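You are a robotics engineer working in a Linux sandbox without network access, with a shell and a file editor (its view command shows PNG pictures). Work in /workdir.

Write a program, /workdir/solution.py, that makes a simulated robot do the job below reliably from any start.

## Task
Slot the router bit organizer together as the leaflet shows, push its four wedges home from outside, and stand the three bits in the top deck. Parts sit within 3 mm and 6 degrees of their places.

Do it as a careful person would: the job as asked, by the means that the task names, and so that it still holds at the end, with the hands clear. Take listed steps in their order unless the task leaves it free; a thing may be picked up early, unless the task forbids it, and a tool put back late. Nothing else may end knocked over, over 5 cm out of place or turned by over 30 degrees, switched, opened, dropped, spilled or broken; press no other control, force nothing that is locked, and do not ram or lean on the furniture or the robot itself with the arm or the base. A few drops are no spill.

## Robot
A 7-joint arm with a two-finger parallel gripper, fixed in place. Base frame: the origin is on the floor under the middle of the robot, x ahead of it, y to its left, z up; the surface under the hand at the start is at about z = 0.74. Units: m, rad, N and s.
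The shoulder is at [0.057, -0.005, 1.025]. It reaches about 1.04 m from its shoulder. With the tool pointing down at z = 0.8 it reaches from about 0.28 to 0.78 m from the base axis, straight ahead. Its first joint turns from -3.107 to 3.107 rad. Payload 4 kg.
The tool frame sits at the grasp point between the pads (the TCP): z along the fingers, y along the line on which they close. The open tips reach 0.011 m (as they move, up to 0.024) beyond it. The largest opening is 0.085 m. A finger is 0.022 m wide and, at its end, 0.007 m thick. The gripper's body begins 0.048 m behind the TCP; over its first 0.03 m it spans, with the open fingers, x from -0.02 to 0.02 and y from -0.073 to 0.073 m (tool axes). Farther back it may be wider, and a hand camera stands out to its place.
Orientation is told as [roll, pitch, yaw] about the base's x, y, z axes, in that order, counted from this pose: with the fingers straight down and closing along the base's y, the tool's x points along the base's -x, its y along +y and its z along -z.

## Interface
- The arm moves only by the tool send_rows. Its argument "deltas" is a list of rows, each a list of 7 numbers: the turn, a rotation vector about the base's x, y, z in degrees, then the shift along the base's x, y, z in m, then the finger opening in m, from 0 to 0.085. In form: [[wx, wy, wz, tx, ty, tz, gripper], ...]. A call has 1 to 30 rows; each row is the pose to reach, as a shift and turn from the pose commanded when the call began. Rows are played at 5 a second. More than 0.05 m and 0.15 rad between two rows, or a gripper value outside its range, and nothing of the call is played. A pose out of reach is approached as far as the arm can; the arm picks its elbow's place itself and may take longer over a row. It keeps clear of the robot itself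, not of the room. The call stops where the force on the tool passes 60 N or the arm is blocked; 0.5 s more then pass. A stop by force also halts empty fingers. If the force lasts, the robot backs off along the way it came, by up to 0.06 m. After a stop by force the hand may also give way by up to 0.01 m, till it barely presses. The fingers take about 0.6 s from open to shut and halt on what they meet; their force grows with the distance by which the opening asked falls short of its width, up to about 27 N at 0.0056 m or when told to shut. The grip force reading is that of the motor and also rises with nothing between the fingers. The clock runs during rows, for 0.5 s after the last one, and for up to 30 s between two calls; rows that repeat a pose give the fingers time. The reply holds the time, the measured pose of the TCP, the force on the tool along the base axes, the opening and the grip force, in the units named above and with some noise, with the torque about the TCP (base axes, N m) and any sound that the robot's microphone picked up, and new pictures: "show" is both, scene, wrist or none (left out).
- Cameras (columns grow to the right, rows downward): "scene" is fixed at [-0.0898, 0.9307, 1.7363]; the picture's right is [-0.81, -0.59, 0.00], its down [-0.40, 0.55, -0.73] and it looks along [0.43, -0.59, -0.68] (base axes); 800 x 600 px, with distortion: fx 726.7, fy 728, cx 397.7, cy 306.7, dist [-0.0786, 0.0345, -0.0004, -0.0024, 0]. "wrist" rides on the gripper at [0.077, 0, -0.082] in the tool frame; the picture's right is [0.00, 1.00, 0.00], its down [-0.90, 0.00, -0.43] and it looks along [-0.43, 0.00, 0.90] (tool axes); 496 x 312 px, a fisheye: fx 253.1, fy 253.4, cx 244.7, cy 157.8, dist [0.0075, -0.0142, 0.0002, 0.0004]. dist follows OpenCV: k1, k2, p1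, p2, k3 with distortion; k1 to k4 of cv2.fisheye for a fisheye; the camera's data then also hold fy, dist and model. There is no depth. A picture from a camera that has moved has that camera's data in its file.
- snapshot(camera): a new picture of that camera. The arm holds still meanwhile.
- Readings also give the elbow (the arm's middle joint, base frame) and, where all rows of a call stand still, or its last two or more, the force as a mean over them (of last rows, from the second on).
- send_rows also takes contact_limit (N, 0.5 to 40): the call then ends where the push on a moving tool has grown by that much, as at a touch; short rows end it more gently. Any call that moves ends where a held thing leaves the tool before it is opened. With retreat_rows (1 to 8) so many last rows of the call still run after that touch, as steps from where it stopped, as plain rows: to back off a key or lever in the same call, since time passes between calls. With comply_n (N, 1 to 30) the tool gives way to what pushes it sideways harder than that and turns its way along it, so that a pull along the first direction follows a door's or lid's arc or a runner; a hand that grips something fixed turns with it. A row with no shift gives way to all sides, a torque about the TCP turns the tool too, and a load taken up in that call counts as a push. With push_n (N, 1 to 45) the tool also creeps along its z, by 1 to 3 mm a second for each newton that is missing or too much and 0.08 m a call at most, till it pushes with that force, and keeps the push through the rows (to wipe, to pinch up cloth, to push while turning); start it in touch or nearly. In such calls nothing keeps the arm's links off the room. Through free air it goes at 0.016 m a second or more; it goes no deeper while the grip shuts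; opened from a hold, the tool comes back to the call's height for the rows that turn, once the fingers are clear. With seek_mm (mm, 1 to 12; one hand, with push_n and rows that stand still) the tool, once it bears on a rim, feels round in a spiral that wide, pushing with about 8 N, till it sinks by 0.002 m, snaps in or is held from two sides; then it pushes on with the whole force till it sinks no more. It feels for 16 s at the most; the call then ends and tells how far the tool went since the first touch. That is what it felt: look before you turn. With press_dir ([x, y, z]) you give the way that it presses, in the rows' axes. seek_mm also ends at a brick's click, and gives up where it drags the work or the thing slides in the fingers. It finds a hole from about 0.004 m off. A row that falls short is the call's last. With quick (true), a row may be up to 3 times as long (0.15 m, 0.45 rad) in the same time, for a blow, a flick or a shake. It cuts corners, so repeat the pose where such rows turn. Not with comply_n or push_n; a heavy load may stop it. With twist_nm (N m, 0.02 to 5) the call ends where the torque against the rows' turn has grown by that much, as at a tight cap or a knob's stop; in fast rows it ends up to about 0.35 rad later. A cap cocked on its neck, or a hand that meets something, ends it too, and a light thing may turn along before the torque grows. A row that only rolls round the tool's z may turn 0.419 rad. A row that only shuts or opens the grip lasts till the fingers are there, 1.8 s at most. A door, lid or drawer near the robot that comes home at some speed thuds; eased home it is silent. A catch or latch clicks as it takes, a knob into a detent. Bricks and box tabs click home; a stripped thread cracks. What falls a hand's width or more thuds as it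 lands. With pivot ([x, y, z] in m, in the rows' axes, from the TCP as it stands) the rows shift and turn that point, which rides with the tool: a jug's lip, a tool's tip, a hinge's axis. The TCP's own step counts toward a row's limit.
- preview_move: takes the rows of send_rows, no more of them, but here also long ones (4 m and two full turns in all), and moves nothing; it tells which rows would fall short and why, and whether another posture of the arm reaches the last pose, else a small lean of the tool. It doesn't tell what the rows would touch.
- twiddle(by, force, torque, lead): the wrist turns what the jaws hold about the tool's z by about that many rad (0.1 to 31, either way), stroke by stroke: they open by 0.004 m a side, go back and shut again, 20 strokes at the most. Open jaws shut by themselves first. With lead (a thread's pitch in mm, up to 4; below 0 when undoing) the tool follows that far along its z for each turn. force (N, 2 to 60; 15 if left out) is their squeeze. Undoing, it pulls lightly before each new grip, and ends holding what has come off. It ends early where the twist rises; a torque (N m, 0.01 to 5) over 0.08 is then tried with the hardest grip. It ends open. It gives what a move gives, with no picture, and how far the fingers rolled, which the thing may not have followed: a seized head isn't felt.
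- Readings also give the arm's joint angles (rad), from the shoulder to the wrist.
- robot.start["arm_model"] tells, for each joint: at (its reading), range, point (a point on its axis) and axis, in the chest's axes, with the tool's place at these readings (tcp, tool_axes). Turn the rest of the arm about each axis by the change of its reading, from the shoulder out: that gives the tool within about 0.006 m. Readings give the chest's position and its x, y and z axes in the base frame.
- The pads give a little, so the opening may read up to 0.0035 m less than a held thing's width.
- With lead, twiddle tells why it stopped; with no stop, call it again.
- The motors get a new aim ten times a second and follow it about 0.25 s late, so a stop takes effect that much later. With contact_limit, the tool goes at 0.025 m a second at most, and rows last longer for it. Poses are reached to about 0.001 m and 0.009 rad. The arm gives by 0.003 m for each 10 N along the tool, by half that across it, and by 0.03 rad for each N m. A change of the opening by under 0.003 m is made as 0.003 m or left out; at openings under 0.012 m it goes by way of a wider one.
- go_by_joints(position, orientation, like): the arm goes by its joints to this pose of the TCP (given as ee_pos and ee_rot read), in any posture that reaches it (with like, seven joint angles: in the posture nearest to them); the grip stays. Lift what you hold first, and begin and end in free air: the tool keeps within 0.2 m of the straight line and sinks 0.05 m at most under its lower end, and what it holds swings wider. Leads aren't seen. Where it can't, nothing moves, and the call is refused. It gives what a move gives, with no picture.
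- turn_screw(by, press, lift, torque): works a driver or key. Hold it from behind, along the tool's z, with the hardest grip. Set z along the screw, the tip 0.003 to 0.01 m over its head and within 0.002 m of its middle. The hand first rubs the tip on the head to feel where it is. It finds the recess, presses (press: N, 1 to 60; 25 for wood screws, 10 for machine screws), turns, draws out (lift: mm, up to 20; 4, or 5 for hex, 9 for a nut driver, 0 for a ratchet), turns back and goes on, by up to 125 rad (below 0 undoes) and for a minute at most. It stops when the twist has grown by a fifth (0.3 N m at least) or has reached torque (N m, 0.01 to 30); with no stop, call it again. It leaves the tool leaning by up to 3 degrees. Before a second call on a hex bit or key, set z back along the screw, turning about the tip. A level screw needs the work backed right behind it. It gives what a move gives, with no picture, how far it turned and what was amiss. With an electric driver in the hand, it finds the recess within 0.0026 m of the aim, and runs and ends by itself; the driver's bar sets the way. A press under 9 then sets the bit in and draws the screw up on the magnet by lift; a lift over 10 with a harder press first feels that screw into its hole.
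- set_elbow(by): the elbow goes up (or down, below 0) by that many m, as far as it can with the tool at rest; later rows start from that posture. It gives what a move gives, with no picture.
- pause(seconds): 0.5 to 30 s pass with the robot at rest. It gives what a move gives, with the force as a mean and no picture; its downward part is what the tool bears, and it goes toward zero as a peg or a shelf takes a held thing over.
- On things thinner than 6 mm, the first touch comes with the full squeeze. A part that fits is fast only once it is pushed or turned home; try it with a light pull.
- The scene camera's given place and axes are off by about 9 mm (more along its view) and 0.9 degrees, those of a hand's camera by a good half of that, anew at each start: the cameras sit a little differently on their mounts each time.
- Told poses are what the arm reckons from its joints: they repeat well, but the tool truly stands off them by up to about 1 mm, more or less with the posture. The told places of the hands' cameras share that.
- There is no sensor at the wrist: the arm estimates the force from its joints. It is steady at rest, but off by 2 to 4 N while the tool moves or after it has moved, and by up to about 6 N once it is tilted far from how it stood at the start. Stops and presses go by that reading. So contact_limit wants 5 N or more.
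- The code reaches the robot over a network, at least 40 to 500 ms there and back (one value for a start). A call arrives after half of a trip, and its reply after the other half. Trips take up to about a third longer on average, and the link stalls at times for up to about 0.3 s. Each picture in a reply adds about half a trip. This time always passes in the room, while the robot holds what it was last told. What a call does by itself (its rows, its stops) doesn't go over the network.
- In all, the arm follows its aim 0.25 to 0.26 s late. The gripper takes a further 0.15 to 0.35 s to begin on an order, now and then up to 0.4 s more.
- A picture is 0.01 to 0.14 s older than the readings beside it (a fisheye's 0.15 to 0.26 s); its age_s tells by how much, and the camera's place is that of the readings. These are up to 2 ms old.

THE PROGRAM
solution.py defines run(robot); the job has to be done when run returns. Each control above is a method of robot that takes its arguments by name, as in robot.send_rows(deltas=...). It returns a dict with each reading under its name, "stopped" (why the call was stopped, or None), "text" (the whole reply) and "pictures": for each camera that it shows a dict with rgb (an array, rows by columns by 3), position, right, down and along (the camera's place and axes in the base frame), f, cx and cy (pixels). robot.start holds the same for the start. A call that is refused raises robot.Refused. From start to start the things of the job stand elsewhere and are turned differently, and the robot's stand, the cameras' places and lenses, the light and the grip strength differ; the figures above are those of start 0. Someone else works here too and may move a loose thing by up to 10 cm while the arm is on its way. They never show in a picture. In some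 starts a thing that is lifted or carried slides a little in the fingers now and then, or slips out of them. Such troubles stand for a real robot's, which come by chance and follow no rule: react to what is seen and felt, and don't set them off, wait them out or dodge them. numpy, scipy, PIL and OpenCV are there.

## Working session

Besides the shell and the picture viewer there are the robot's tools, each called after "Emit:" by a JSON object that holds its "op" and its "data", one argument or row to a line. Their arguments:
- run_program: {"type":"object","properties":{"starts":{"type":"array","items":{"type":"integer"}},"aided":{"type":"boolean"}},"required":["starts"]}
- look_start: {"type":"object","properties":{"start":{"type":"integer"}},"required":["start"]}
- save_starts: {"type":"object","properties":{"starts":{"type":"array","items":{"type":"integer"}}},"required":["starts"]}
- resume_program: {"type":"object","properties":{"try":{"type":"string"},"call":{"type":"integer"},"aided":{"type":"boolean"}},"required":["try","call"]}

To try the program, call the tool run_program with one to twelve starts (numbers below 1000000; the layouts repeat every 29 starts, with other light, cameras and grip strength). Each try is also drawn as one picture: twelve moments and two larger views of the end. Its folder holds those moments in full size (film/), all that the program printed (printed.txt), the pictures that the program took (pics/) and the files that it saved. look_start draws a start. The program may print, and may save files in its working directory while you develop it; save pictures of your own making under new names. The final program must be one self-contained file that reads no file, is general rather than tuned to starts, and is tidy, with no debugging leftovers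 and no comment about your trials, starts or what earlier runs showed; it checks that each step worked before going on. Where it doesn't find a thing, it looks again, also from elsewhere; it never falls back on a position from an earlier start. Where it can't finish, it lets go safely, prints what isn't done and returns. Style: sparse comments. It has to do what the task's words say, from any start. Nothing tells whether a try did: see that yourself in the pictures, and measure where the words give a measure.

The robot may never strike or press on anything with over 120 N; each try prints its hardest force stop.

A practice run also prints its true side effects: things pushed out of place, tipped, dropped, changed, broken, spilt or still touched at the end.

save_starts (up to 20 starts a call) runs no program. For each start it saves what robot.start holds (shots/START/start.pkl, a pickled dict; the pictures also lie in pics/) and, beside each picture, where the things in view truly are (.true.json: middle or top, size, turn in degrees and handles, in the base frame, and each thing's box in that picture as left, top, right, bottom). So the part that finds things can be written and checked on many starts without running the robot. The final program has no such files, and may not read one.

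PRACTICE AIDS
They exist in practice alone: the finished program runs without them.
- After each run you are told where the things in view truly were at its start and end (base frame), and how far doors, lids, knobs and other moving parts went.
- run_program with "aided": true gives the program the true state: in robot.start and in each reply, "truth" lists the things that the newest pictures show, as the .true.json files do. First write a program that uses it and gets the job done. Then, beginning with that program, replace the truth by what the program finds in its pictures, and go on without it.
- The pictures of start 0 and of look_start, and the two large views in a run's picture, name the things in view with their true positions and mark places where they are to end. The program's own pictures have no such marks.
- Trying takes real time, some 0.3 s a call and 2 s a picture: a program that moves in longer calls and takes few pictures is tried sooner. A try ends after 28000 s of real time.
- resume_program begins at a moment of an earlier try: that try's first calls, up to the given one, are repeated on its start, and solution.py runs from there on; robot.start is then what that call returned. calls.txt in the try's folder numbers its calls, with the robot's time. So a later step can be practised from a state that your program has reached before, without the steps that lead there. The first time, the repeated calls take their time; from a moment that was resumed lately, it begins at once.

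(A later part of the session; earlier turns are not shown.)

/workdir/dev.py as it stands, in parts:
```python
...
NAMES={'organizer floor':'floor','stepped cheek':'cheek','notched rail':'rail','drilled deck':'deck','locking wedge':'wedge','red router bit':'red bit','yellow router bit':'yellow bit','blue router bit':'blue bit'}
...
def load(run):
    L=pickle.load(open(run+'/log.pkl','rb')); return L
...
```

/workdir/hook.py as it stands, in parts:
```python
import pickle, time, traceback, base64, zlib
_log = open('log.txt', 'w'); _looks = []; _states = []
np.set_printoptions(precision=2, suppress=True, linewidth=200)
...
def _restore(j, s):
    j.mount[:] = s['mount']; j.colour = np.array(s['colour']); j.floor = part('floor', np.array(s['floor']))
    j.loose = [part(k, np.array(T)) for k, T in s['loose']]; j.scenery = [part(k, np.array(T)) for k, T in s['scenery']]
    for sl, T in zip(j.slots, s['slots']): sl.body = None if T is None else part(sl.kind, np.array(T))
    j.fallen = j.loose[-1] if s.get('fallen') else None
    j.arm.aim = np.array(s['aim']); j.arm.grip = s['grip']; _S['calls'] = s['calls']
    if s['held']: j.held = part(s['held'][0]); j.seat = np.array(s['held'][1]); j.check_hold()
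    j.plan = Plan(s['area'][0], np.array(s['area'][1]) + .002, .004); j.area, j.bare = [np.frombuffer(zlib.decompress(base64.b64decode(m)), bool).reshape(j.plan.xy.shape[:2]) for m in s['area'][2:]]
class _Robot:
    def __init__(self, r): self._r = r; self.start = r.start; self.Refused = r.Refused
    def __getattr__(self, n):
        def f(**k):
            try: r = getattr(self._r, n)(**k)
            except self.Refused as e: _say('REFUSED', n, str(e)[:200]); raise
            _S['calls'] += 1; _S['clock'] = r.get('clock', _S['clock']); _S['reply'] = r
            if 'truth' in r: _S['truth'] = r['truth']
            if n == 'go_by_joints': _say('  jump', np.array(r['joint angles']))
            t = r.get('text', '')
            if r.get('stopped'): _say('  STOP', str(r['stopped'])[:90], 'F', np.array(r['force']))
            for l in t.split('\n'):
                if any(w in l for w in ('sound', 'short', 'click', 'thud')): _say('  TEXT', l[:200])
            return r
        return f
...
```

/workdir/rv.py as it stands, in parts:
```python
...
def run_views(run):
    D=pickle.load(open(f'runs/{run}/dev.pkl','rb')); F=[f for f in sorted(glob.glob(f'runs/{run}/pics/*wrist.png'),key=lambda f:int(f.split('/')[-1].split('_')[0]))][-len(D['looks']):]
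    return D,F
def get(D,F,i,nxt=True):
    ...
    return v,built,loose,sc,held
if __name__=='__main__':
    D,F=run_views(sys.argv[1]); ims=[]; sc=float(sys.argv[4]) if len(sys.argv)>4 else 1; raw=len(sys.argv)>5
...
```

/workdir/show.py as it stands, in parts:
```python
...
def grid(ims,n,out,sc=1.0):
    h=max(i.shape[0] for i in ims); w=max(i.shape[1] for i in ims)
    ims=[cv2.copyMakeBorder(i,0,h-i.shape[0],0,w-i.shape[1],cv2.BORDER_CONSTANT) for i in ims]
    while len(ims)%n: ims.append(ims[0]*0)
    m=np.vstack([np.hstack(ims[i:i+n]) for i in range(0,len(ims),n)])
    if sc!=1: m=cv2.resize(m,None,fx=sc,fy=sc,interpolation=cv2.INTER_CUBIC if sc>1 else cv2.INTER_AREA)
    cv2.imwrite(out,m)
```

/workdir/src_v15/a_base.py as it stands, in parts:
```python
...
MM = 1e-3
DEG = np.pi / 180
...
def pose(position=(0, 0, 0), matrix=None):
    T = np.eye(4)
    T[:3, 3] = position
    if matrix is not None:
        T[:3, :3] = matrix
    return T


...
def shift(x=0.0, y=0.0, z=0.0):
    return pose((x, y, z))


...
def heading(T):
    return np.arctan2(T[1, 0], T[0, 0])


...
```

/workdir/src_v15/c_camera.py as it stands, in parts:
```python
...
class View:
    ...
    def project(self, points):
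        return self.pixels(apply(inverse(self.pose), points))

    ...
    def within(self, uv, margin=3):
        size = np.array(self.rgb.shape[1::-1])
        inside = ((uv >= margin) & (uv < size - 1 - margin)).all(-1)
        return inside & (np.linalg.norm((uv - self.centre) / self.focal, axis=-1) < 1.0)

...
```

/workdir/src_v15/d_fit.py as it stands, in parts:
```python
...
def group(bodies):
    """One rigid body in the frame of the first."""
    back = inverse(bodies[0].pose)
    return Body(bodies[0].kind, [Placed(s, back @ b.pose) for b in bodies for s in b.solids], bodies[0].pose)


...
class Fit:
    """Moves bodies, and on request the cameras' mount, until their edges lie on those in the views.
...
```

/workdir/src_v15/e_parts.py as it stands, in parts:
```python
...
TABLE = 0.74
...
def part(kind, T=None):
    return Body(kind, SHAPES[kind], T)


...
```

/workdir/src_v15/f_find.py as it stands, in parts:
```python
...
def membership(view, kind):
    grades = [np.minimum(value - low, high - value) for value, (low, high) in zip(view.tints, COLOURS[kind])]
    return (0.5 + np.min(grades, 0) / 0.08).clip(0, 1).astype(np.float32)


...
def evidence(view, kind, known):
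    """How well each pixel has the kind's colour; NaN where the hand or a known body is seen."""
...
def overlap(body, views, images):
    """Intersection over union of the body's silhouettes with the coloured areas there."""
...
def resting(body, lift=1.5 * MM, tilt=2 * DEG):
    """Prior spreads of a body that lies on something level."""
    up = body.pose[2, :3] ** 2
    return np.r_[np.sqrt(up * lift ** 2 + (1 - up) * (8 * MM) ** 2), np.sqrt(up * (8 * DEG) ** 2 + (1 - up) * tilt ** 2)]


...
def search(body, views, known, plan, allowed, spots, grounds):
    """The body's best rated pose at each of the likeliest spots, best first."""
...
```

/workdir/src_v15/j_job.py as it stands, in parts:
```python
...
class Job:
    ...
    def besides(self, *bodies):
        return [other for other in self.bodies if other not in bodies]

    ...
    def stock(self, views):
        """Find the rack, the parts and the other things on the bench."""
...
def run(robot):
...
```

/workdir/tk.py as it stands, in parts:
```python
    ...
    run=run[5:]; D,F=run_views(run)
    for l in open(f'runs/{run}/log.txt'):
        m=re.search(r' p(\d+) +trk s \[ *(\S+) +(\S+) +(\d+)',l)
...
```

View /workdir/v/a20.jpg

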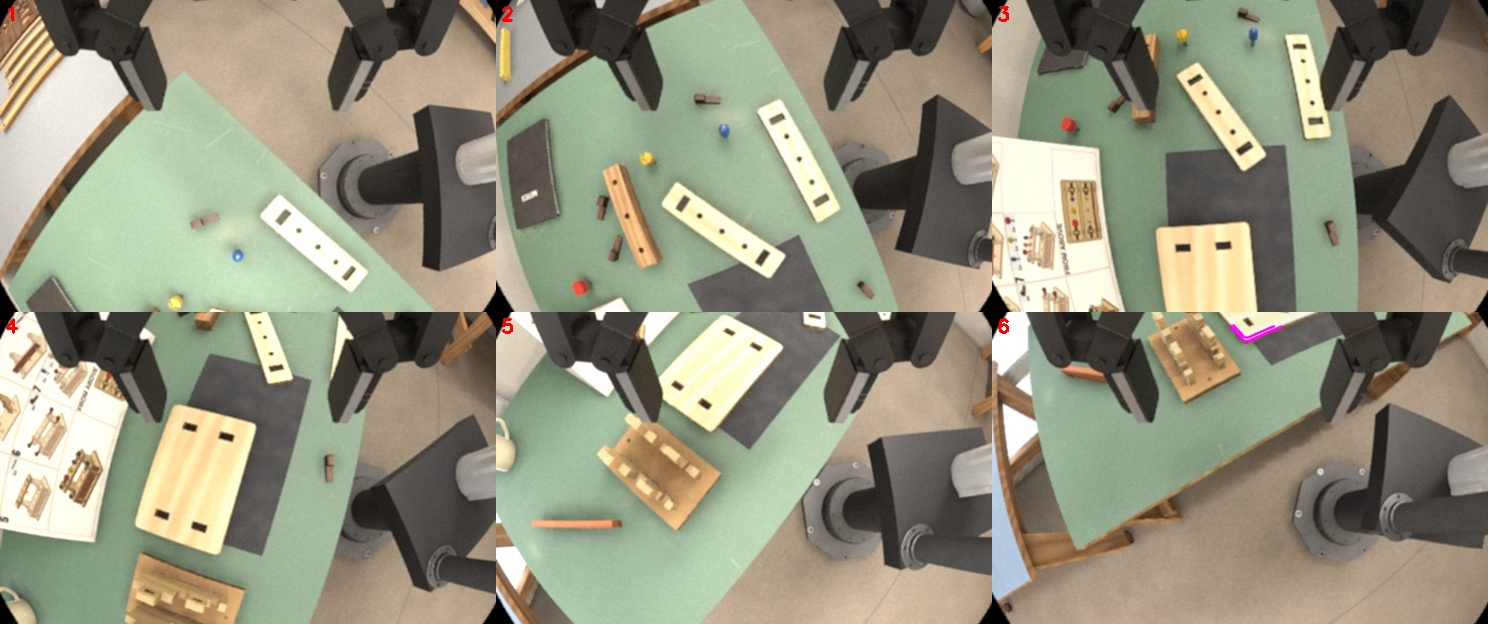

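View /workdir/v/a.jpg

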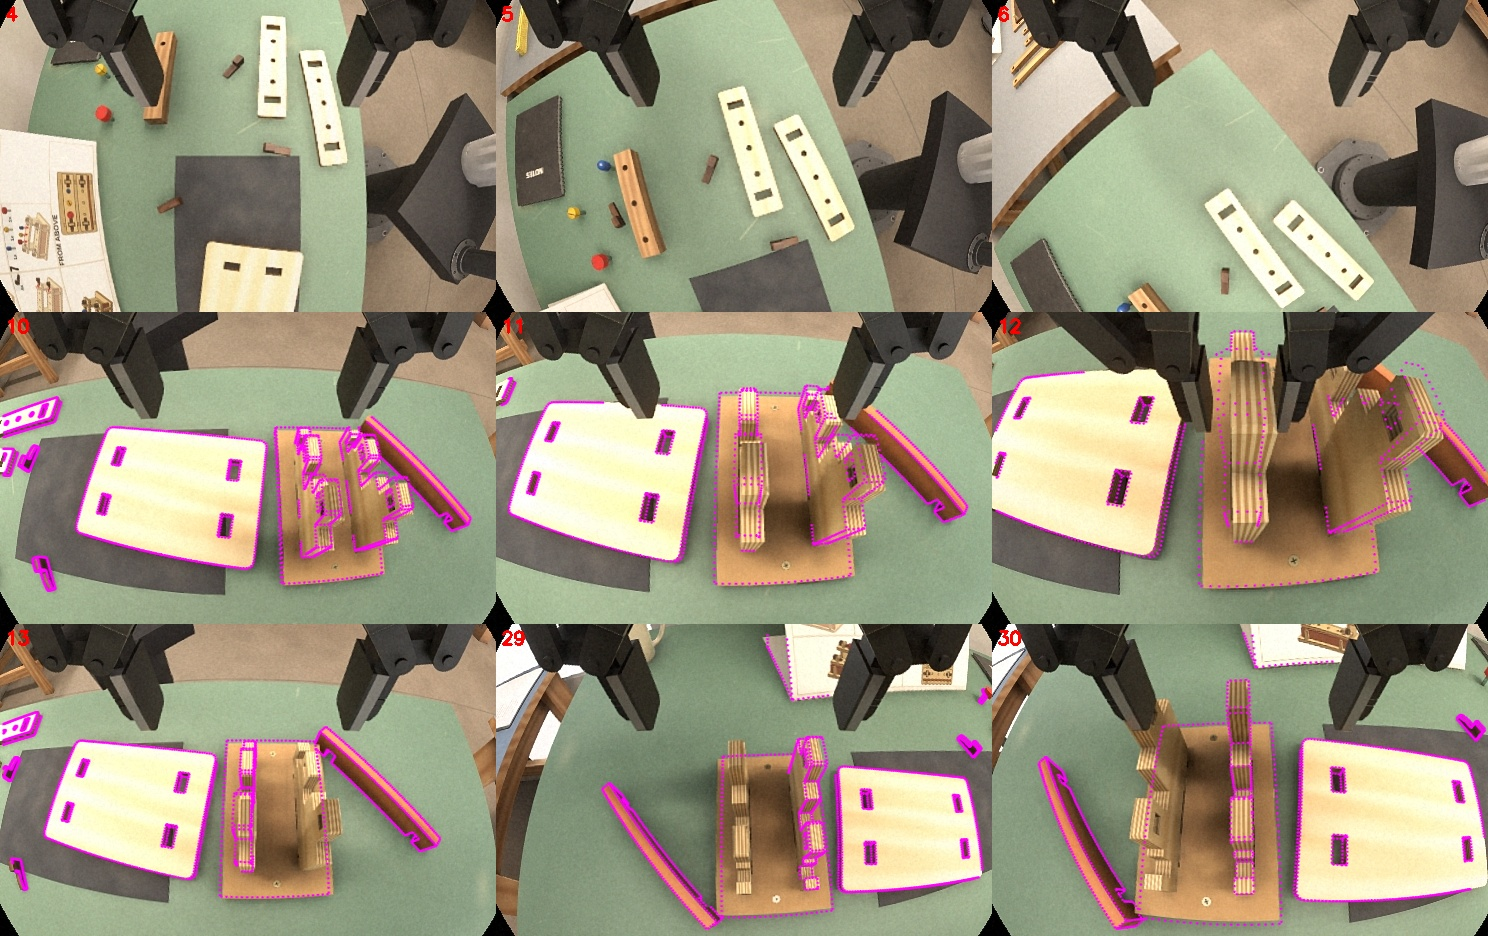

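```bash
cd /workdir && cat src/d_fit.py src/c_camera.py && cat dev.py | head -60 && grep survey runs/016_start20/log.txt
```

```text
# ---------------------------------------------------------------- fitting shapes to edges

class Body:
    def __init__(self, kind, solids, T=None):
        self.kind, self.solids = kind, solids
        self.pose = np.eye(4) if T is None else T
        corners = np.vstack([s.corners for s in solids])
        self.low, self.high = corners.min(0), corners.max(0)
        self.missed = []

    @property
    def middle(self):
        return apply(self.pose, (self.low + self.high) / 2)

    @property
    def radius(self):
        return np.linalg.norm(self.high - self.low) / 2

    @property
    def cloud(self):
        return apply(self.pose, np.vstack([s.cloud for s in self.solids]))

    def at(self, T):
        return Body(self.kind, self.solids, T)

    def hides(self, points, eye):
        sight = unit(points - eye)
        near = np.linalg.norm(np.cross(sight, self.middle - eye), axis=1) < self.radius
        hit = np.zeros(len(points), bool)
        if near.any():
            back = inverse(self.pose)
            local, eye = apply(back, points[near]), apply(back, eye)
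            hit[near] = np.any([s.hides(local, eye) for s in self.solids], 0)
        return hit


def moved(A, B, body):
    """How far the body's farthest corner lies between two of its poses."""
    corners = np.array([body.low, body.high])[CORNERS, [0, 1, 2]]
    if body.kind in BITS:
        corners = corners * EZ
    return np.linalg.norm(apply(A, corners) - apply(B, corners), axis=1).max()


def group(bodies):
    """One rigid body in the frame of the first."""
    back = inverse(bodies[0].pose)
    return Body(bodies[0].kind, [Placed(s, back @ b.pose) for b in bodies for s in b.solids], bodies[0].pose)


def unhidden(view, points, others):
    seen = view.within(view.project(points))
    eye = view.pose[:3, 3]
    for other in [*others, *view.covers]:
        if seen.any():
            seen[seen] = ~other.hides(points[seen], eye)
    return seen


def outline(body, view, others=()):
    """The body's visible edge points (own frame), their pixels and the edges' normals in the picture."""
    eye = apply(inverse(body.pose), view.pose[:3, 3])
    points, tangents = (np.concatenate(c) for c in zip(*[s.edges(eye) for s in body.solids]))
    seen = unhidden(view, apply(body.pose, points), [body] + [o for o in others if o is not body])
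    points, tangents = points[seen], tangents[seen]
    uv = view.project(apply(body.pose, points))
    along = view.project(apply(body.pose, points + tangents * MM)) - uv
    length = np.linalg.norm(along, axis=1)
    keep = length > 0.3 * np.median(length) if len(length) else length > 0
    return points[keep], uv[keep], unit(along[keep])[:, ::-1] * [1, -1]


def room_between(uv, normals):
    """For each edge point, how far off the next parallel edge runs (px)."""
    _, near = cKDTree(uv).query(uv, min(14, len(uv)))
    offset = uv[near] - uv[:, None]
    across = np.abs((offset * normals[:, None]).sum(-1))
    parallel = np.abs((normals[near] * normals[:, None]).sum(-1)) > 0.9
    beside = (np.linalg.norm(offset, axis=-1) ** 2 - across ** 2 < 16) & (across > 0.4)
    return np.where(parallel & beside, across, 20).min(1)


def edge_profiles(view, uv, normals, reach):
    """Strength of the picture's edges along each normal, and their step in brightness."""
    offsets = np.arange(-reach - 1, reach + 1.01, 0.5)
    line = uv[:, None] + offsets[None, :, None] * normals[:, None]
    side = normals[:, None, ::-1] * [1, -1]
    colour = sum(view.sample(line + side * s) for s in (-1, 0, 1)) / 3
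    slope = colour[:, 2:] - colour[:, :-2]
    light = slope.mean(-1)
    strength = np.sqrt(light ** 2 + 3 * ((slope - light[..., None]) ** 2).sum(-1))
    return offsets[1:-1], strength, light


def find_edges(view, uv, normals, reach):
    offsets, strength, light = edge_profiles(view, uv, normals, np.ceil(reach.max() * 2) / 2)
    mid = strength[:, 1:-1]
    off = np.abs(offsets[1:-1]) / reach[:, None]
    peak = (mid >= strength[:, :-2]) & (mid > strength[:, 2:]) & (mid > 2.0) & (off < 1)
    score = np.where(peak, np.sqrt(mid) * np.exp(-off ** 2), 0)
    k, rows = score.argmax(1) + 1, np.arange(len(uv))
    a, b, c = strength[rows, k - 1], strength[rows, k], strength[rows, k + 1]
    offset = offsets[k] + 0.25 * (a - c) / np.minimum(a - 2 * b + c, -1e-6)
    found = score.max(1) > 0
    return np.where(found, offset, 0), np.where(found, b, 0), light[rows, k]


class Fit:
    """Moves bodies, and on request the cameras' mount, until their edges lie on those in the views.

    `spreads` holds each body's prior standard deviations (own frame: shifts, then turns) about its anchor.
    """
    SHAKE = np.r_[[0.25 * MM] * 3, [0.03 * DEG] * 3, 0.4]

    def __init__(self, bodies, spreads, views, others=(), mount_spreads=None, reaches=(5, 3, 2, 1.5), anchors=None):
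        self.bodies, self.views, self.others = bodies, views, [*bodies, *others]
        self.first = anchors or [b.pose for b in bodies]
        self.mount = views[0].mount
        self.first_mount = self.mount.copy()
        self.shaken = np.zeros((len(views), 7))
        self.calibrating = mount_spreads is not None
        self.prior = np.diag(np.r_[np.ravel(spreads), mount_spreads if self.calibrating else np.full(6, 1e-7),
                                   np.tile(self.SHAKE, len(views))] ** -2.0)
        for reach in reaches:
            self._measure(reach)
            for k in range(3):
                self._step(max(0.5, reach / (2.0 + k)))
        self._judge()

    def _camera(self, j):
        return self.views[j].pose @ twist(self.shaken[j])

    def _measure(self, reach):
        self.marks = []
        for (i, body), (j, view) in itertools.product(enumerate(self.bodies), enumerate(self.views)):
            points, uv, normals = outline(body, view, self.others)
            if len(points) < 6:
                continue
            uv, J, index = self._slopes(i, j, points, normals)
            doubt = np.sqrt(J ** 2 @ (1 / np.diag(self.prior)[index[:-1]]))
            offset, strength, light = find_edges(view, uv, normals, np.minimum(reach, 1 + 2.2 * doubt))
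            room = room_between(uv, normals)
            noise = np.sqrt(0.3 ** 2 + (2.5 / (strength + 1e-3)) ** 2 + np.where(room < 4.5, room / 2.5, 0) ** 2)
            # Neighbouring points of one edge share their errors.
            noise = noise * max(1.0, (len(points) / 25) ** 0.35)
            self.marks.append((i, j, points, uv + offset[:, None] * normals, normals, noise, strength,
                               np.tanh(light / 30)))

    def _slopes(self, i, j, points, normals):
        """The points' pixels, how these move along the normals with the unknowns, and which unknowns those are."""
        seat = inverse(self._camera(j)) @ self.bodies[i].pose
        q = apply(seat, points)
        uv = self.views[j].pixels(q)
        slope = np.stack([((self.views[j].pixels(q + e * 1e-5) - uv) * normals).sum(1) / 1e-5 for e in np.eye(3)], 1)
        own = slope @ seat[:3, :3]
        camera = -np.c_[slope, np.cross(q, slope)]
        n = 6 * len(self.bodies)
        index = np.r_[6 * i:6 * i + 6, n:n + 6, n + 6 + 7 * j:n + 13 + 7 * j]
        return uv, np.c_[own, np.cross(points, own), camera, camera], index

    def _misses(self, mark):
        i, j, points, target, normals, _, _, glare = mark
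        uv, J, index = self._slopes(i, j, points, normals)
        return ((uv - target) * normals).sum(1) - glare * self.shaken[j, 6], np.c_[J, -glare], index

    def _step(self, tolerance):
        n = 6 * len(self.bodies)
        state = np.r_[np.ravel([untwist(inverse(T) @ b.pose) for T, b in zip(self.first, self.bodies)]),
                      self.mount - self.first_mount, self.shaken.ravel()]
        H, g = self.prior.copy(), self.prior @ state
        for mark in self.marks:
            miss, J, index = self._misses(mark)
            weight = (1 + (miss / tolerance) ** 2) ** -2 / mark[5] ** 2
            H[np.ix_(index, index)] += J.T @ (J * weight[:, None])
            g[index] += J.T @ (miss * weight)
        scale = np.diag(H) ** -0.5
        change = -scale * np.linalg.solve(H * np.outer(scale, scale), scale * g)
        for i, body in enumerate(self.bodies):
            body.pose = body.pose @ twist(change[6 * i:6 * i + 6])
        if self.calibrating:
            self.mount += change[n:n + 6]
        self.shaken += change[n + 6:].reshape(-1, 7)

    def _judge(self):
        """Per body and view: the edge points in sight, those on a clear edge, and their share.

        `weakest` is that share in the worst direction; `clarity` is its mean over directions, graded by the misses.
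        """
        self.sighted, self.matched, self.weakest, self.clarity = np.zeros((4, len(self.bodies), len(self.views)))
        for mark in self.marks:
            index, normals, strength, miss = mark[:2], mark[4], mark[6], self._misses(mark)[0]
            good = (np.abs(miss) < 1.0) & (strength > 3.5)
            grades = np.exp(-(miss / 0.8) ** 2) * np.minimum(strength / 5, 1)
            shares = [np.linalg.solve(normals.T @ normals + np.eye(2), normals.T * weights @ normals)
                      for weights in (good, grades)]
            self.sighted[index], self.matched[index] = len(good), good.sum()
            self.weakest[index], self.clarity[index] = np.linalg.eigvals(shares[0]).real.min(), shares[1].trace() / 2

    def mean(self, shares, missing=4, views=slice(None)):
        """The first body's shares over the views, as if some more of its points had matched nothing."""
        return (shares * self.sighted)[0, views].sum() / (self.sighted[0, views].sum() + missing)


# ---------------------------------------------------------------- pictures

class View:
    """One picture with its camera; `mount` is the shared correction of the camera's told pose."""

    def __init__(self, picture, mount):
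        self.rgb = np.asarray(picture['rgb'])
        u, _, vt = np.linalg.svd(np.array([picture[k] for k in ('right', 'down', 'along')], float).T)
        self.told = pose(picture['position'], u @ vt)
        self.focal = np.array([picture['f'], picture.get('fy', picture['f'])], float)
        self.centre = np.array([picture['cx'], picture['cy']], float)
        self.dist = np.r_[picture.get('dist', []), np.zeros(5)][:5]
        self.fisheye = picture.get('model') == 'fisheye'
        self.mount = mount
        self.hand = None
        self.covers = []
        self.tints = self.sights = None
        self.masks = {}
        self.smooth = cv2.GaussianBlur(self.rgb.astype(np.float32), (0, 0), 0.6)

    @property
    def pose(self):
        return self.told @ twist(self.mount)

    def pixels(self, q):
        """Pixels of points given in the camera's frame."""
        k = self.dist
        if self.fisheye:
            r = np.hypot(q[..., 0], q[..., 1]) + 1e-12
            t = np.arctan2(r, q[..., 2])
            t2 = np.minimum(t * t, 2.0)
            m = q[..., :2] * (t * (1 + t2 * (k[0] + t2 * (k[1] + t2 * (k[2] + t2 * k[3])))) / r)[..., None]
        else:
            x, y = np.moveaxis(q[..., :2] / np.maximum(q[..., 2:], 1e-3), -1, 0).clip(-1.5, 1.5)
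            r2 = x * x + y * y
            d = 1 + r2 * (k[0] + r2 * (k[1] + r2 * k[4]))
            m = np.stack([x * d + 2 * k[2] * x * y + k[3] * (r2 + 2 * x * x),
                          y * d + k[2] * (r2 + 2 * y * y) + 2 * k[3] * x * y], -1)
        return m * self.focal + self.centre

    def project(self, points):
        return self.pixels(apply(inverse(self.pose), points))

    def rays(self, uv):
        def lift(m):
            if not self.fisheye:
                return unit(np.concatenate([m, np.ones_like(m[..., :1])], -1))
            t = np.linalg.norm(m, axis=-1, keepdims=True)
            return np.concatenate([unit(m) * np.sin(t), np.cos(t)], -1)

        uv = np.asarray(uv, float)
        m = (uv - self.centre) / self.focal
        for _ in range(5):
            m = m + (uv - self.pixels(lift(m))) / self.focal
        return lift(m) @ self.pose[:3, :3].T

    def on_level(self, uv, z):
        eye, d = self.pose[:3, 3], self.rays(uv)
        return eye + d * ((z - eye[2]) / np.minimum(d[..., 2:], -1e-3))

    def within(self, uv, margin=3):
        size = np.array(self.rgb.shape[1::-1])
        inside = ((uv >= margin) & (uv < size - 1 - margin)).all(-1)
        return inside & (np.linalg.norm((uv - self.centre) / self.focal, axis=-1) < 1.0)

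    def sample(self, uv, image=None):
        image = self.smooth if image is None else image
        grid = uv.reshape(len(uv), -1, 2).astype(np.float32)
        values = cv2.remap(image, grid, None, cv2.INTER_LINEAR, borderMode=cv2.BORDER_REPLICATE)
        return values.reshape(uv.shape[:-1] + image.shape[2:])
import glob,pickle,json,sys,time
for f in sorted(glob.glob('/workdir/src/[a-y]_*.py')): exec(compile(open(f).read(),f,'exec'))
from show import grid
np.set_printoptions(precision=4,suppress=True,linewidth=160)
def overlay(view,bodies,others=(),sc=2,crop=True,pad=14):
    im=cv2.resize(view.rgb[:,:,::-1],None,fx=sc,fy=sc,interpolation=cv2.INTER_CUBIC); al=[]
    for b in bodies:
        P,uv,n=outline(b,view,[*bodies,*others]); al.append(uv)
        for u in uv: cv2.circle(im,tuple(np.round(((u+.5)*sc-.5)*16).astype(int)),10,(255,0,255),-1,cv2.LINE_AA,4)
    al=np.vstack(al) if al else []
    if crop and len(al):
        a=np.maximum(al.min(0)-pad,0)*sc; b=(al.max(0)+pad)*sc; im=im[int(a[1]):int(b[1]),int(a[0]):int(b[0])]
    return im[::-1,::-1].copy() if view.fisheye else im
def six(v): return np.round(np.r_[np.array(v[:3])*1e3,np.array(v[3:6])/DEG],2)
from geo import gridded
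def rect(v,T,xr,yr,res,step=.01):
    xs=np.arange(xr[0],xr[1],res); ys=np.arange(yr[1],yr[0],-res); P=apply(T,np.stack(np.broadcast_arrays(xs[None],ys[:,None],0.),-1)); uv=v.project(P).astype(np.float32)
    im=cv2.remap(v.rgb,uv,None,cv2.INTER_CUBIC)
    return gridded(im,xr,yr,res,step) if step else im[:,:,::-1].copy()
NAMES={'organizer floor':'floor','stepped cheek':'cheek','notched rail':'rail','drilled deck':'deck','locking wedge':'wedge','red router bit':'red bit','yellow router bit':'yellow bit','blue router bit':'blue bit'}
def from_truth(t):
    k=NAMES[t['name']]; b=part(k); T=flat(*t['centre'],t['yaw']*DEG); b.pose=T@pose(-(b.low+b.high)/2); return b
def load(run):
    L=pickle.load(open(run+'/log.pkl','rb')); return L
SURVEYS=[1,2,3,4,6,8,13,15,17,20,25,26]
def fit_dims(fn,d,T,views,others=(),S=np.r_[3*MM,3*MM,.3*MM,.1*DEG,.1*DEG,2*DEG],reaches=(5,3,2),n=4,sig=3.):
    b=Body('x',fn(d),T)
    for it in range(n):
        b.solids=fn(d); f=Fit([b],[S],views,others,reaches=reaches)
        keys=list(d); P0=b.solids[0].points; tree=cKDTree(P0); D=[]
        for key in keys:
            e=dict(d); e[key]+=.001; P1=fn(e)[0].points
            if len(P1)!=len(P0): e[key]-=.002; D.append((P0-fn(e)[0].points)/.001)
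            else: D.append((P1-P0)/.001)
        D=np.array(D); Js=[];rs=[]; nv=len(views)
        for mk in f.marks:
            i,j,pts,_,nr,noise,_,gl=mk; miss,q,seat=f._misses(mk); sl=pixel_slopes(f.views[j],q,nr); own=sl@seat[:3,:3]
            J=np.zeros((len(pts),len(keys)+6+7*nv)); J[:,:len(keys)]=np.einsum('knd,nd->nk',D[:,tree.query(pts)[1]],own)
            J[:,len(keys):len(keys)+6]=np.c_[own,np.cross(pts,own)]; o=len(keys)+6+7*j; J[:,o:o+7]=np.c_[-sl,-np.cross(q,sl),-gl]
            w=1/(1+(miss/(reaches[-1]*.4))**2)/noise; Js.append(J*w[:,None]); rs.append(miss*w)
        J=np.vstack(Js);r=np.concatenate(rs); H=J.T@J+np.diag(np.r_[[sig]*len(keys),S,np.tile(Fit.SHAKE,nv)]**-2.)
        g=J.T@r; g[len(keys)+6:]+=f.shaken.ravel()/np.tile(Fit.SHAKE,nv)**2
        dx=-np.linalg.solve(H,g); sd=np.sqrt(np.diag(np.linalg.inv(H)))
        for key,x in zip(keys,dx): d[key]+=x
    print(f.support,b.pose[:3,3],heading(b.pose)/DEG,' '.join('%s=%.2f(%.2f)'%(key,d[key],s) for key,s in zip(keys,sd))); return b
def mkview(l,mount):
    v=View(l[1],mount); v.hand=l[2]
    v.covers=[Body('hand',[block(*(b.T/MM+[-2,2])) for b in gripper(l[3])[:9]],l[2])]
    g=bench_colour(v); v.tints=tints(v,g if g is not None else np.array([130,155,130])); return v
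42 c22 p9 survey [-1.11  0.57 -7.55 -0.31 -0.27 -0.28] ['floor', 'deck', 'deck', 'red bit', 'blue bit', 'wedge', 'wedge', 'wedge', 'wedge', 'block', 'leaflet']
```

```bash
cd /workdir && cat > sv.py <<'EOF'
from rv import *
exec(open('hook.py').read().split('class _Robot')[0].replace("open('log.txt', 'w')","None"))
class R: start=dict(ee_rot=[0,0,0],ee_pos=[.5,0,1],force=[0,0,0],opening=.085,stopped=None,**{'joint angles':[0]*7})
def setup(run):
    D,F=run_views(run); s=D['states'][0]; j=Job(R()); _restore(j,s); 
    n=int([l for l in open(f'runs/{run}/log.txt') if 'survey' in l][0].split()[2][1:])
    views=[get(D,F,i)[0] for i in range(n)]
    for v in views: v.mount=j.mount
    j.loose=[]; return j,views,D
def truths(run):
    D,F=run_views(run); T={}
    for l in D['looks'][:9]:
        for t in l['truth'] or []:
            if t['name'] in NAMES: T[(t['name'],tuple(np.round(t['centre'],2)))]=t
    return list(T.values())
if __name__=='__main__':
    j,views,D=setup(sys.argv[1]); j.scenery=[]
    racked = group([part('rack')] + [part('cheek', shift(x, 0, 0.014)) for x in (-0.03, 0.03)])
    for b in (racked,part('rail'),part('yellow bit')):
        for sc,seen in search(b,views,j.besides(b),j.plan,j.area,3,(TABLE+MM,)):
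            im=[evidence(v,b.kind,j.besides(b)) for v in views]; f=Fit([seen],[resting(seen)],views,j.besides(b),reaches=(2,1.5))
            print(b.kind,round(sc,2),(seen.pose[:3,3]*1e3).round(),round(heading(seen.pose)/DEG),'ov %.2f'%overlap(seen,views,im),f.matched[0],f.sighted[0])
    cv2.imwrite('v/b.png',np.uint8(j.area)*120+np.uint8(j.bare)*100)
EOF
python sv.py 016_start20; python sv.py 016_start24
```

```text
rack 0.31 [159. 609. 744.] -41 ov 0.84 [  0.   0.   0. 187. 205. 157.  13. 299.  54.] [  0.   0.   0. 516. 696. 373.  21. 676. 133.]
rack 0.05 [571. 550. 740.] 137 ov 0.22 [  0.   0. 220.   6.   0.   0.   0.  12.  12.] [  0.   0. 733.  64.   0.   0.  39. 215. 105.]
rack 0.03 [667. 282. 740.] -49 ov 0.18 [ 22. 116.  86.   0.   0.   0.   0.  85.   0.] [ 89. 838. 359.   0.   0.   0.   0. 257.   0.]
rail 0.29 [ 71. 784. 742.] 88 ov 0.36 [  0.   0.   0.   0. 245.   0.   0.  24.   0.] [  0.   0.   0.   0. 272.   0.   0.  54.   0.]
rail 0.04 [391. 712. 742.] 114 ov 0.15 [ 0.  0. 23. 87.  0.  0. 81.  0. 76.] [  0.   0.  56. 280.   0.   0. 279.   0. 277.]
rail 0.03 [421. 652. 776.] 116 ov 0.11 [ 0.  0. 37. 76.  0.  0. 83.  0. 92.] [  0.   0. 152. 291.   0.   0. 268.  59. 304.]
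yellow bit 0.42 [659. 208. 741.] 10 ov 0.49 [36. 41. 42.  0.  0.  0.  0. 72.  0.] [48. 49. 48.  0.  0.  0.  0. 73.  0.]
rack 0.55 [120. 649. 744.] -45 ov 0.89 [330. 610. 226.   0.   0.   0. 103. 274. 151.] [402. 823. 354.   0.   0.   0. 136. 546. 305.]
rack 0.06 [555. 593. 740.] 136 ov 0.18 [  0.   0.  51. 285.   0.   0.   0.   2.   0.] [  0.   0. 123. 714.  19.   0.  16.  78.   0.]
rack 0.03 [593. 366. 744.] 137 ov 0.18 [  0.   0.  22.  64. 131.   2.   0.  18.   0.] [  0.   0. 133. 451. 662.  38.   0. 147.   0.]
rail 0.47 [ 12. 724. 740.] 87 ov 0.54 [193. 244.   0.   0.   0.   0.   0.  76.   0.] [209. 274.   0.   0.   0.   0.   0. 101.   0.]
rail 0.09 [-269.  780.  741.] -61 ov 0.21 [126.   0.   0.   0.   0.   0.   0.   0.   0.] [272.   0.   0.   0.   0.   0.   0.   0.   0.]
rail 0.03 [948. 185. 776.] 18 ov 0.15 [ 0.  0.  0.  0.  0. 61.  0.  0.  0.] [  0.   0.   0.   0.   0. 288.   0.   0.   0.]
yellow bit 0.76 [721. 414. 740.] -3 ov 0.86 [ 0.  0.  0.  0. 57.  0.  0.  0.  0.] [ 0.  0.  0.  0. 59.  0.  0.  0.  0.]
yellow bit 0.53 [707. 405. 751.] 123 ov 0.85 [ 0.  0.  0.  5. 76.  0.  0.  0.  0.] [ 0.  0.  0. 20. 98.  0.  0.  0.  0.]
```

```bash
cd /workdir && ls runs | tr '\n' ' ' && cat > sb.py <<'EOF'
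from sv import *
import multiprocessing as mp
def one(run):
    t0=time.time(); j,views,D=setup(run); sc={}
    global search
    s0=search
    def s1(*a):
        r=s0(*a)
        for s,b in r: sc[id(b)]=s; keep.append(b)
        sc[a[0].kind]=[round(float(s),2) for s,b in r]
        return r
    keep=[]; search=s1
    j.stock(views); search=s0
    o=[]; used=set()
    for t in truths(run):
        k=NAMES[t['name']]
        if k=='floor': continue
        bs=sorted([b for b in j.loose if b.kind==k],key=lambda b:np.linalg.norm(b.middle-t['centre']))
        e=np.linalg.norm((bs[0].middle-t['centre'])[:2])*1e3 if bs else 999
        ez=(bs[0].middle-t['centre'])[2]*1e3 if bs else 0
        s=sc.get(id(bs[0]),sc['rack'][0]) if bs and e<20 else max(sc.get(k if k!='cheek' else 'rack') or [0])
        if e>2.5 or s<.58 or abs(ez)>3: o.append('%s%s e%.0f,%.0f s%.2f'%('MISS ' if e>20 else '',k[:4],e,ez,s))
    return run[2:3]+':'+run[9:]+' %.0fs '%(time.time()-t0)+'; '.join(o)+' '+''.join(k for k in ('block','leaflet','rack') if k not in [b.kind for b in j.scenery])
def latest():
    L={}
    for d in sorted(glob.glob('runs/01[3-9]_start*'))+sorted(glob.glob('runs/02*_start*')):
        if os.path.exists(d+'/dev.pkl') and pickle.load(open(d+'/dev.pkl','rb'))['looks'][0]['truth']: L[int(d.split('start')[1])]=d[5:]
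    return [L[k] for k in sorted(L)]
import os
if __name__=='__main__':
    cv2.setNumThreads(1)
    with mp.Pool(2) as p:
        for r in p.imap(one,sys.argv[1:] or latest()): print(r,flush=True)
EOF
OMP_NUM_THREADS=1 OPENBLAS_NUM_THREADS=1 python sb.py
```

```text
002_start1 004_start0 005_start0 006_start1 006_start13 006_start15 006_start17 006_start2 006_start20 006_start25 006_start26 006_start3 006_start4 006_start6 006_start8 007_start0 008_start0 009_start0 010_start0 010_start1 010_start2 010_start3 011_start0 011_start1 011_start2 011_start3 012_start0 012_start10 012_start3 012_start4 012_start5 012_start6 012_start7 012_start9 013_start0 013_start11 013_start12 013_start14 013_start15 013_start16 013_start17 013_start25 013_start3 013_start4 013_start6 013_start7 014_start10 014_start11 014_start12 014_start14 014_start15 014_start17 014_start25 014_start5 015_start11 015_start12 015_start15 015_start17 015_start18 015_start19 015_start21 015_start22 015_start23 015_start25 016_start13 016_start15 016_start17 016_start19 016_start20 016_start23 016_start24 016_start26 016_start27 016_start28 multiprocessing.pool.RemoteTraceback: 
"""
Traceback (most recent call last):
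  File "/workdir/sb.py", line 21, in one
    s=sc.get(id(bs[0]),sc['rack'][0]) if bs and e<20 else max(sc.get(k if k!='cheek' else 'rack') or [0])
                       ~~^^^^^^^^
KeyError: 'rack'
"""

The above exception was the direct cause of the following exception:

Traceback (most recent call last):
  File "/workdir/sb.py", line 33, in <module>
    for r in p.imap(one,sys.argv[1:] or latest()): print(r,flush=True)
             ~~~~~~^^^^^^^^^^^^^^^^^^^^^^^^^^^^^^
KeyError: 'rack'
```

```bash
cd /workdir && python - <<'EOF'
s=open('sb.py').read()
s=s.replace("    global search\n    s0=search","    import dev\n    s0=dev.search").replace("search=s1","dev.search=s1").replace("search=s0","dev.search=s0")
open('sb.py','w').write(s)
EOF
OMP_NUM_THREADS=1 OPENBLAS_NUM_THREADS=1 python sb.py 2>&1 | tail -30
```

```text
3:0 20s  
3:3 23s  
3:4 26s  
4:5 22s wedg e1,1 s0.52 
3:6 26s  
3:7 24s  
4:10 25s  
5:11 20s  
5:12 22s  
6:13 23s  
4:14 22s  
6:15 26s wedg e3,-6 s0.65; deck e3,1 s0.79; red  e3,1 s0.76; blue e3,-1 s0.50 
3:16 18s wedg e1,-5 s0.68 
6:17 27s  
5:18 21s  
6:19 25s rail e3,0 s0.72; deck e4,1 s0.73; wedg e3,1 s0.65 
6:20 26s MISS chee e999,0 s0.31; MISS chee e999,0 s0.31; MISS rail e999,0 s0.29; MISS wedg e266,1 s0.72; MISS yell e999,0 s0.42 rack
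5:21 26s wedg e1,-1 s0.56 
5:22 25s wedg e3,1 s0.63 
6:23 28s rail e3,-1 s0.61 
6:24 26s chee e4,3 s0.55; chee e3,5 s0.55 
5:25 26s  
6:26 23s wedg e1,-1 s0.56 
6:27 23s  
6:28 20s wedg e1,-6 s0.68 
```

```bash
cd /workdir && cat > fe.py <<'EOF'
from sb import *
for run in latest():
    D,F=run_views(run); s=D['states'][0]; t=[t for t in truths(run) if 'floor' in t['name']][0]; T=np.array(s['floor'])
    e=np.array([part(k,np.array(P)).middle-min((t['centre'] for t in truths(run) if NAMES[t['name']]==k),key=lambda c:np.linalg.norm(c-part(k,np.array(P)).middle),default=np.nan) for k,P in s['loose']])
    print(run[2:3]+':'+run[9:],six(s['mount']),((part('floor',T).middle-t['centre'])*1e3).round(1),(np.nanmedian(e,0)*1e3).round(1))
EOF
python fe.py
```

```text
3:0 [ 3.43 -2.16 -5.43  0.13 -0.15  0.15] [-0.2  0.5 -0.4] [-0.1  0.3  0.2]
3:3 [-0.42  0.23  5.64 -0.42 -0.34  0.17] [-0.2  0.  -0.5] [-0.3  0.2 -0.1]
3:4 [-5.43 -0.45  1.88 -0.1   0.27  0.23] [ 0.1  0.5 -0.4] [-0.3 -0.1 -0.1]
4:5 [ 1.26  0.86 -0.71 -0.16 -0.27 -0.  ] [-0.4 -1.6 -0.3] [-1.2 -1.   0.4]
3:6 [-0.19 -1.2  -2.4  -0.83  0.66  0.37] [-0.5  0.5 -0.6] [-0.   0.1  0.1]
3:7 [ 0.48  0.61 -8.79  0.12  0.44  0.2 ] [-1.  -0.4 -0.5] [-1.1 -0.2 -0.3]
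4:10 [-3.06  0.4   0.44 -0.29  0.41  0.25] [ 0.5 -1.1 -0.6] [-0.4 -0.2 -0. ]
5:11 [-2.13  2.27  1.11  0.06 -0.05  0.19] [ 0.3 -0.2 -0.4] [ 0.2 -0.2  0.1]
5:12 [  1.34  -1.41 -10.74   0.05  -0.24   0.08] [-0.4  0.6 -0.4] [-0.1  0.2 -0.1]
6:13 [-2.71  0.88  6.2  -0.08 -0.52 -0.2 ] [-0.8  0.2 -0.4] [-0.6  0.3 -0.1]
4:14 [ -0.72   4.17 -12.67  -0.37  -0.4    0.06] [ 1.3  0.6 -0.6] [ 0.7  0.2 -0.2]
6:15 [-0.06 -1.17 12.41  0.29  0.01 -0.01] [-0.7 -1.2 -0.3] [-1.2 -1.2  0.4]
3:16 [ 2.65  3.11 -1.64 -0.03 -0.07  0.13] [-0.8 -0.4 -0.5] [-0.7  0.2  0.2]
6:17 [ 4.16  0.56 -2.74  0.47 -0.15 -0.05] [ 0.8 -0.  -0.5] [ 0.1 -0.6  0.2]
5:18 [-0.73  1.15 -5.75  0.57  0.06  0.12] [ 0.6  0.  -0.4] [ 0.6  0.  -0.5]
6:19 [-4.39  4.25 -1.95  0.05  0.39  0.06] [-0.8 -0.9 -0.4] [-1.1 -1.5  0.4]
6:20 [-1.11  0.57 -7.55 -0.31 -0.27 -0.28] [ 0.4 -1.  -0.6] [ 0.5  0.3 -0. ]
5:21 [-2.67 -6.    3.55  0.14 -0.71 -0.21] [ 0.4  0.6 -0.4] [ 0.3  0.4 -0.3]
5:22 [-5.06 -6.37 -1.69  0.05  0.4   0.52] [ 0.4  0.7 -0.6] [-0.4  1.4  0.1]
6:23 [ 2.13 -1.06 11.69  0.28 -0.09 -0.09] [ 0.7 -1.2 -0.5] [ 0.3 -0.7  0.4]
6:24 [-0.8   1.11  2.57  0.21  0.35 -0.  ] [-0.  -0.1 -0.6] [-0.4 -0.5  0.3]
5:25 [-5.92  2.15  8.17 -0.06 -0.01  0.15] [ 0.2 -0.2 -0.4] [0.6 0.  0. ]
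6:26 [-3.09 -2.18  2.34 -0.2  -0.2   0.01] [ 0.5  1.2 -0.5] [ 0.5  0.3 -0.7]
6:27 [ 5.73 -2.36  6.   -0.11  0.42 -0.13] [-0.2 -0.8 -0.3] [-0.6 -0.1  0. ]
6:28 [ 2.62 -5.57 -4.89  0.06  0.25  0.04] [-0.1  0.  -0.4] [-0.3  0.5  0.4]
```

```bash
cd /workdir && cat > t2.py <<'EOF'
from sv import *
j,views,D=setup('016_start20'); j.stock(views)
print([(b.kind,(b.middle*1e3).round()) for b in j.loose if b.kind=='wedge'])
print([(t['name'],t['centre']) for t in truths('016_start20') if 'wedge' in t['name']])
ims=[]
for P,k in (([.657,.207,.775],'yellow bit'),([.072,.797,.758],'rail')):
  for v in views:
    uv=v.project(np.array([P]))
    if v.within(uv)[0]:
        r=24 if k!='rail' else 60; u=uv[0].astype(int); c=lambda im:cv2.resize(cv2.getRectSubPix(im,(2*r,2*r),tuple(map(float,u))),(190,190),interpolation=cv2.INTER_NEAREST)
        ims.append(np.vstack([c(v.rgb[:,:,::-1].copy()),c(np.dstack([np.uint8(membership(v,k)*255)]*3))]))
        print(k,[round(float(t[u[1],u[0]]),2) for t in v.tints],v.rgb[u[1],u[0]])
grid(ims,8,'v/a.jpg')
EOF
python t2.py
```

```text
[('wedge', array([238., 298., 749.])), ('wedge', array([719., 318., 751.])), ('wedge', array([670., 373., 750.])), ('wedge', array([ 74., 893., 745.]))]
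[('locking wedge', [0.67, 0.372, 0.75]), ('locking wedge', [0.237, 0.299, 0.75]), ('locking wedge', [0.721, 0.318, 0.75]), ('locking wedge', [0.61, 0.076, 0.75])]
yellow bit [0.13, 0.32, 0.18] [255 255 157]
yellow bit [0.27, 0.69, 0.2] [255 222  91]
yellow bit [0.38, 0.94, 0.12] [231 180  58]
yellow bit [0.36, 0.8, -0.12] [186 146  50]
rail [0.52, 0.19, -0.1] [255 175 122]
rail [0.61, 0.19, -0.45] [169 104  72]
```

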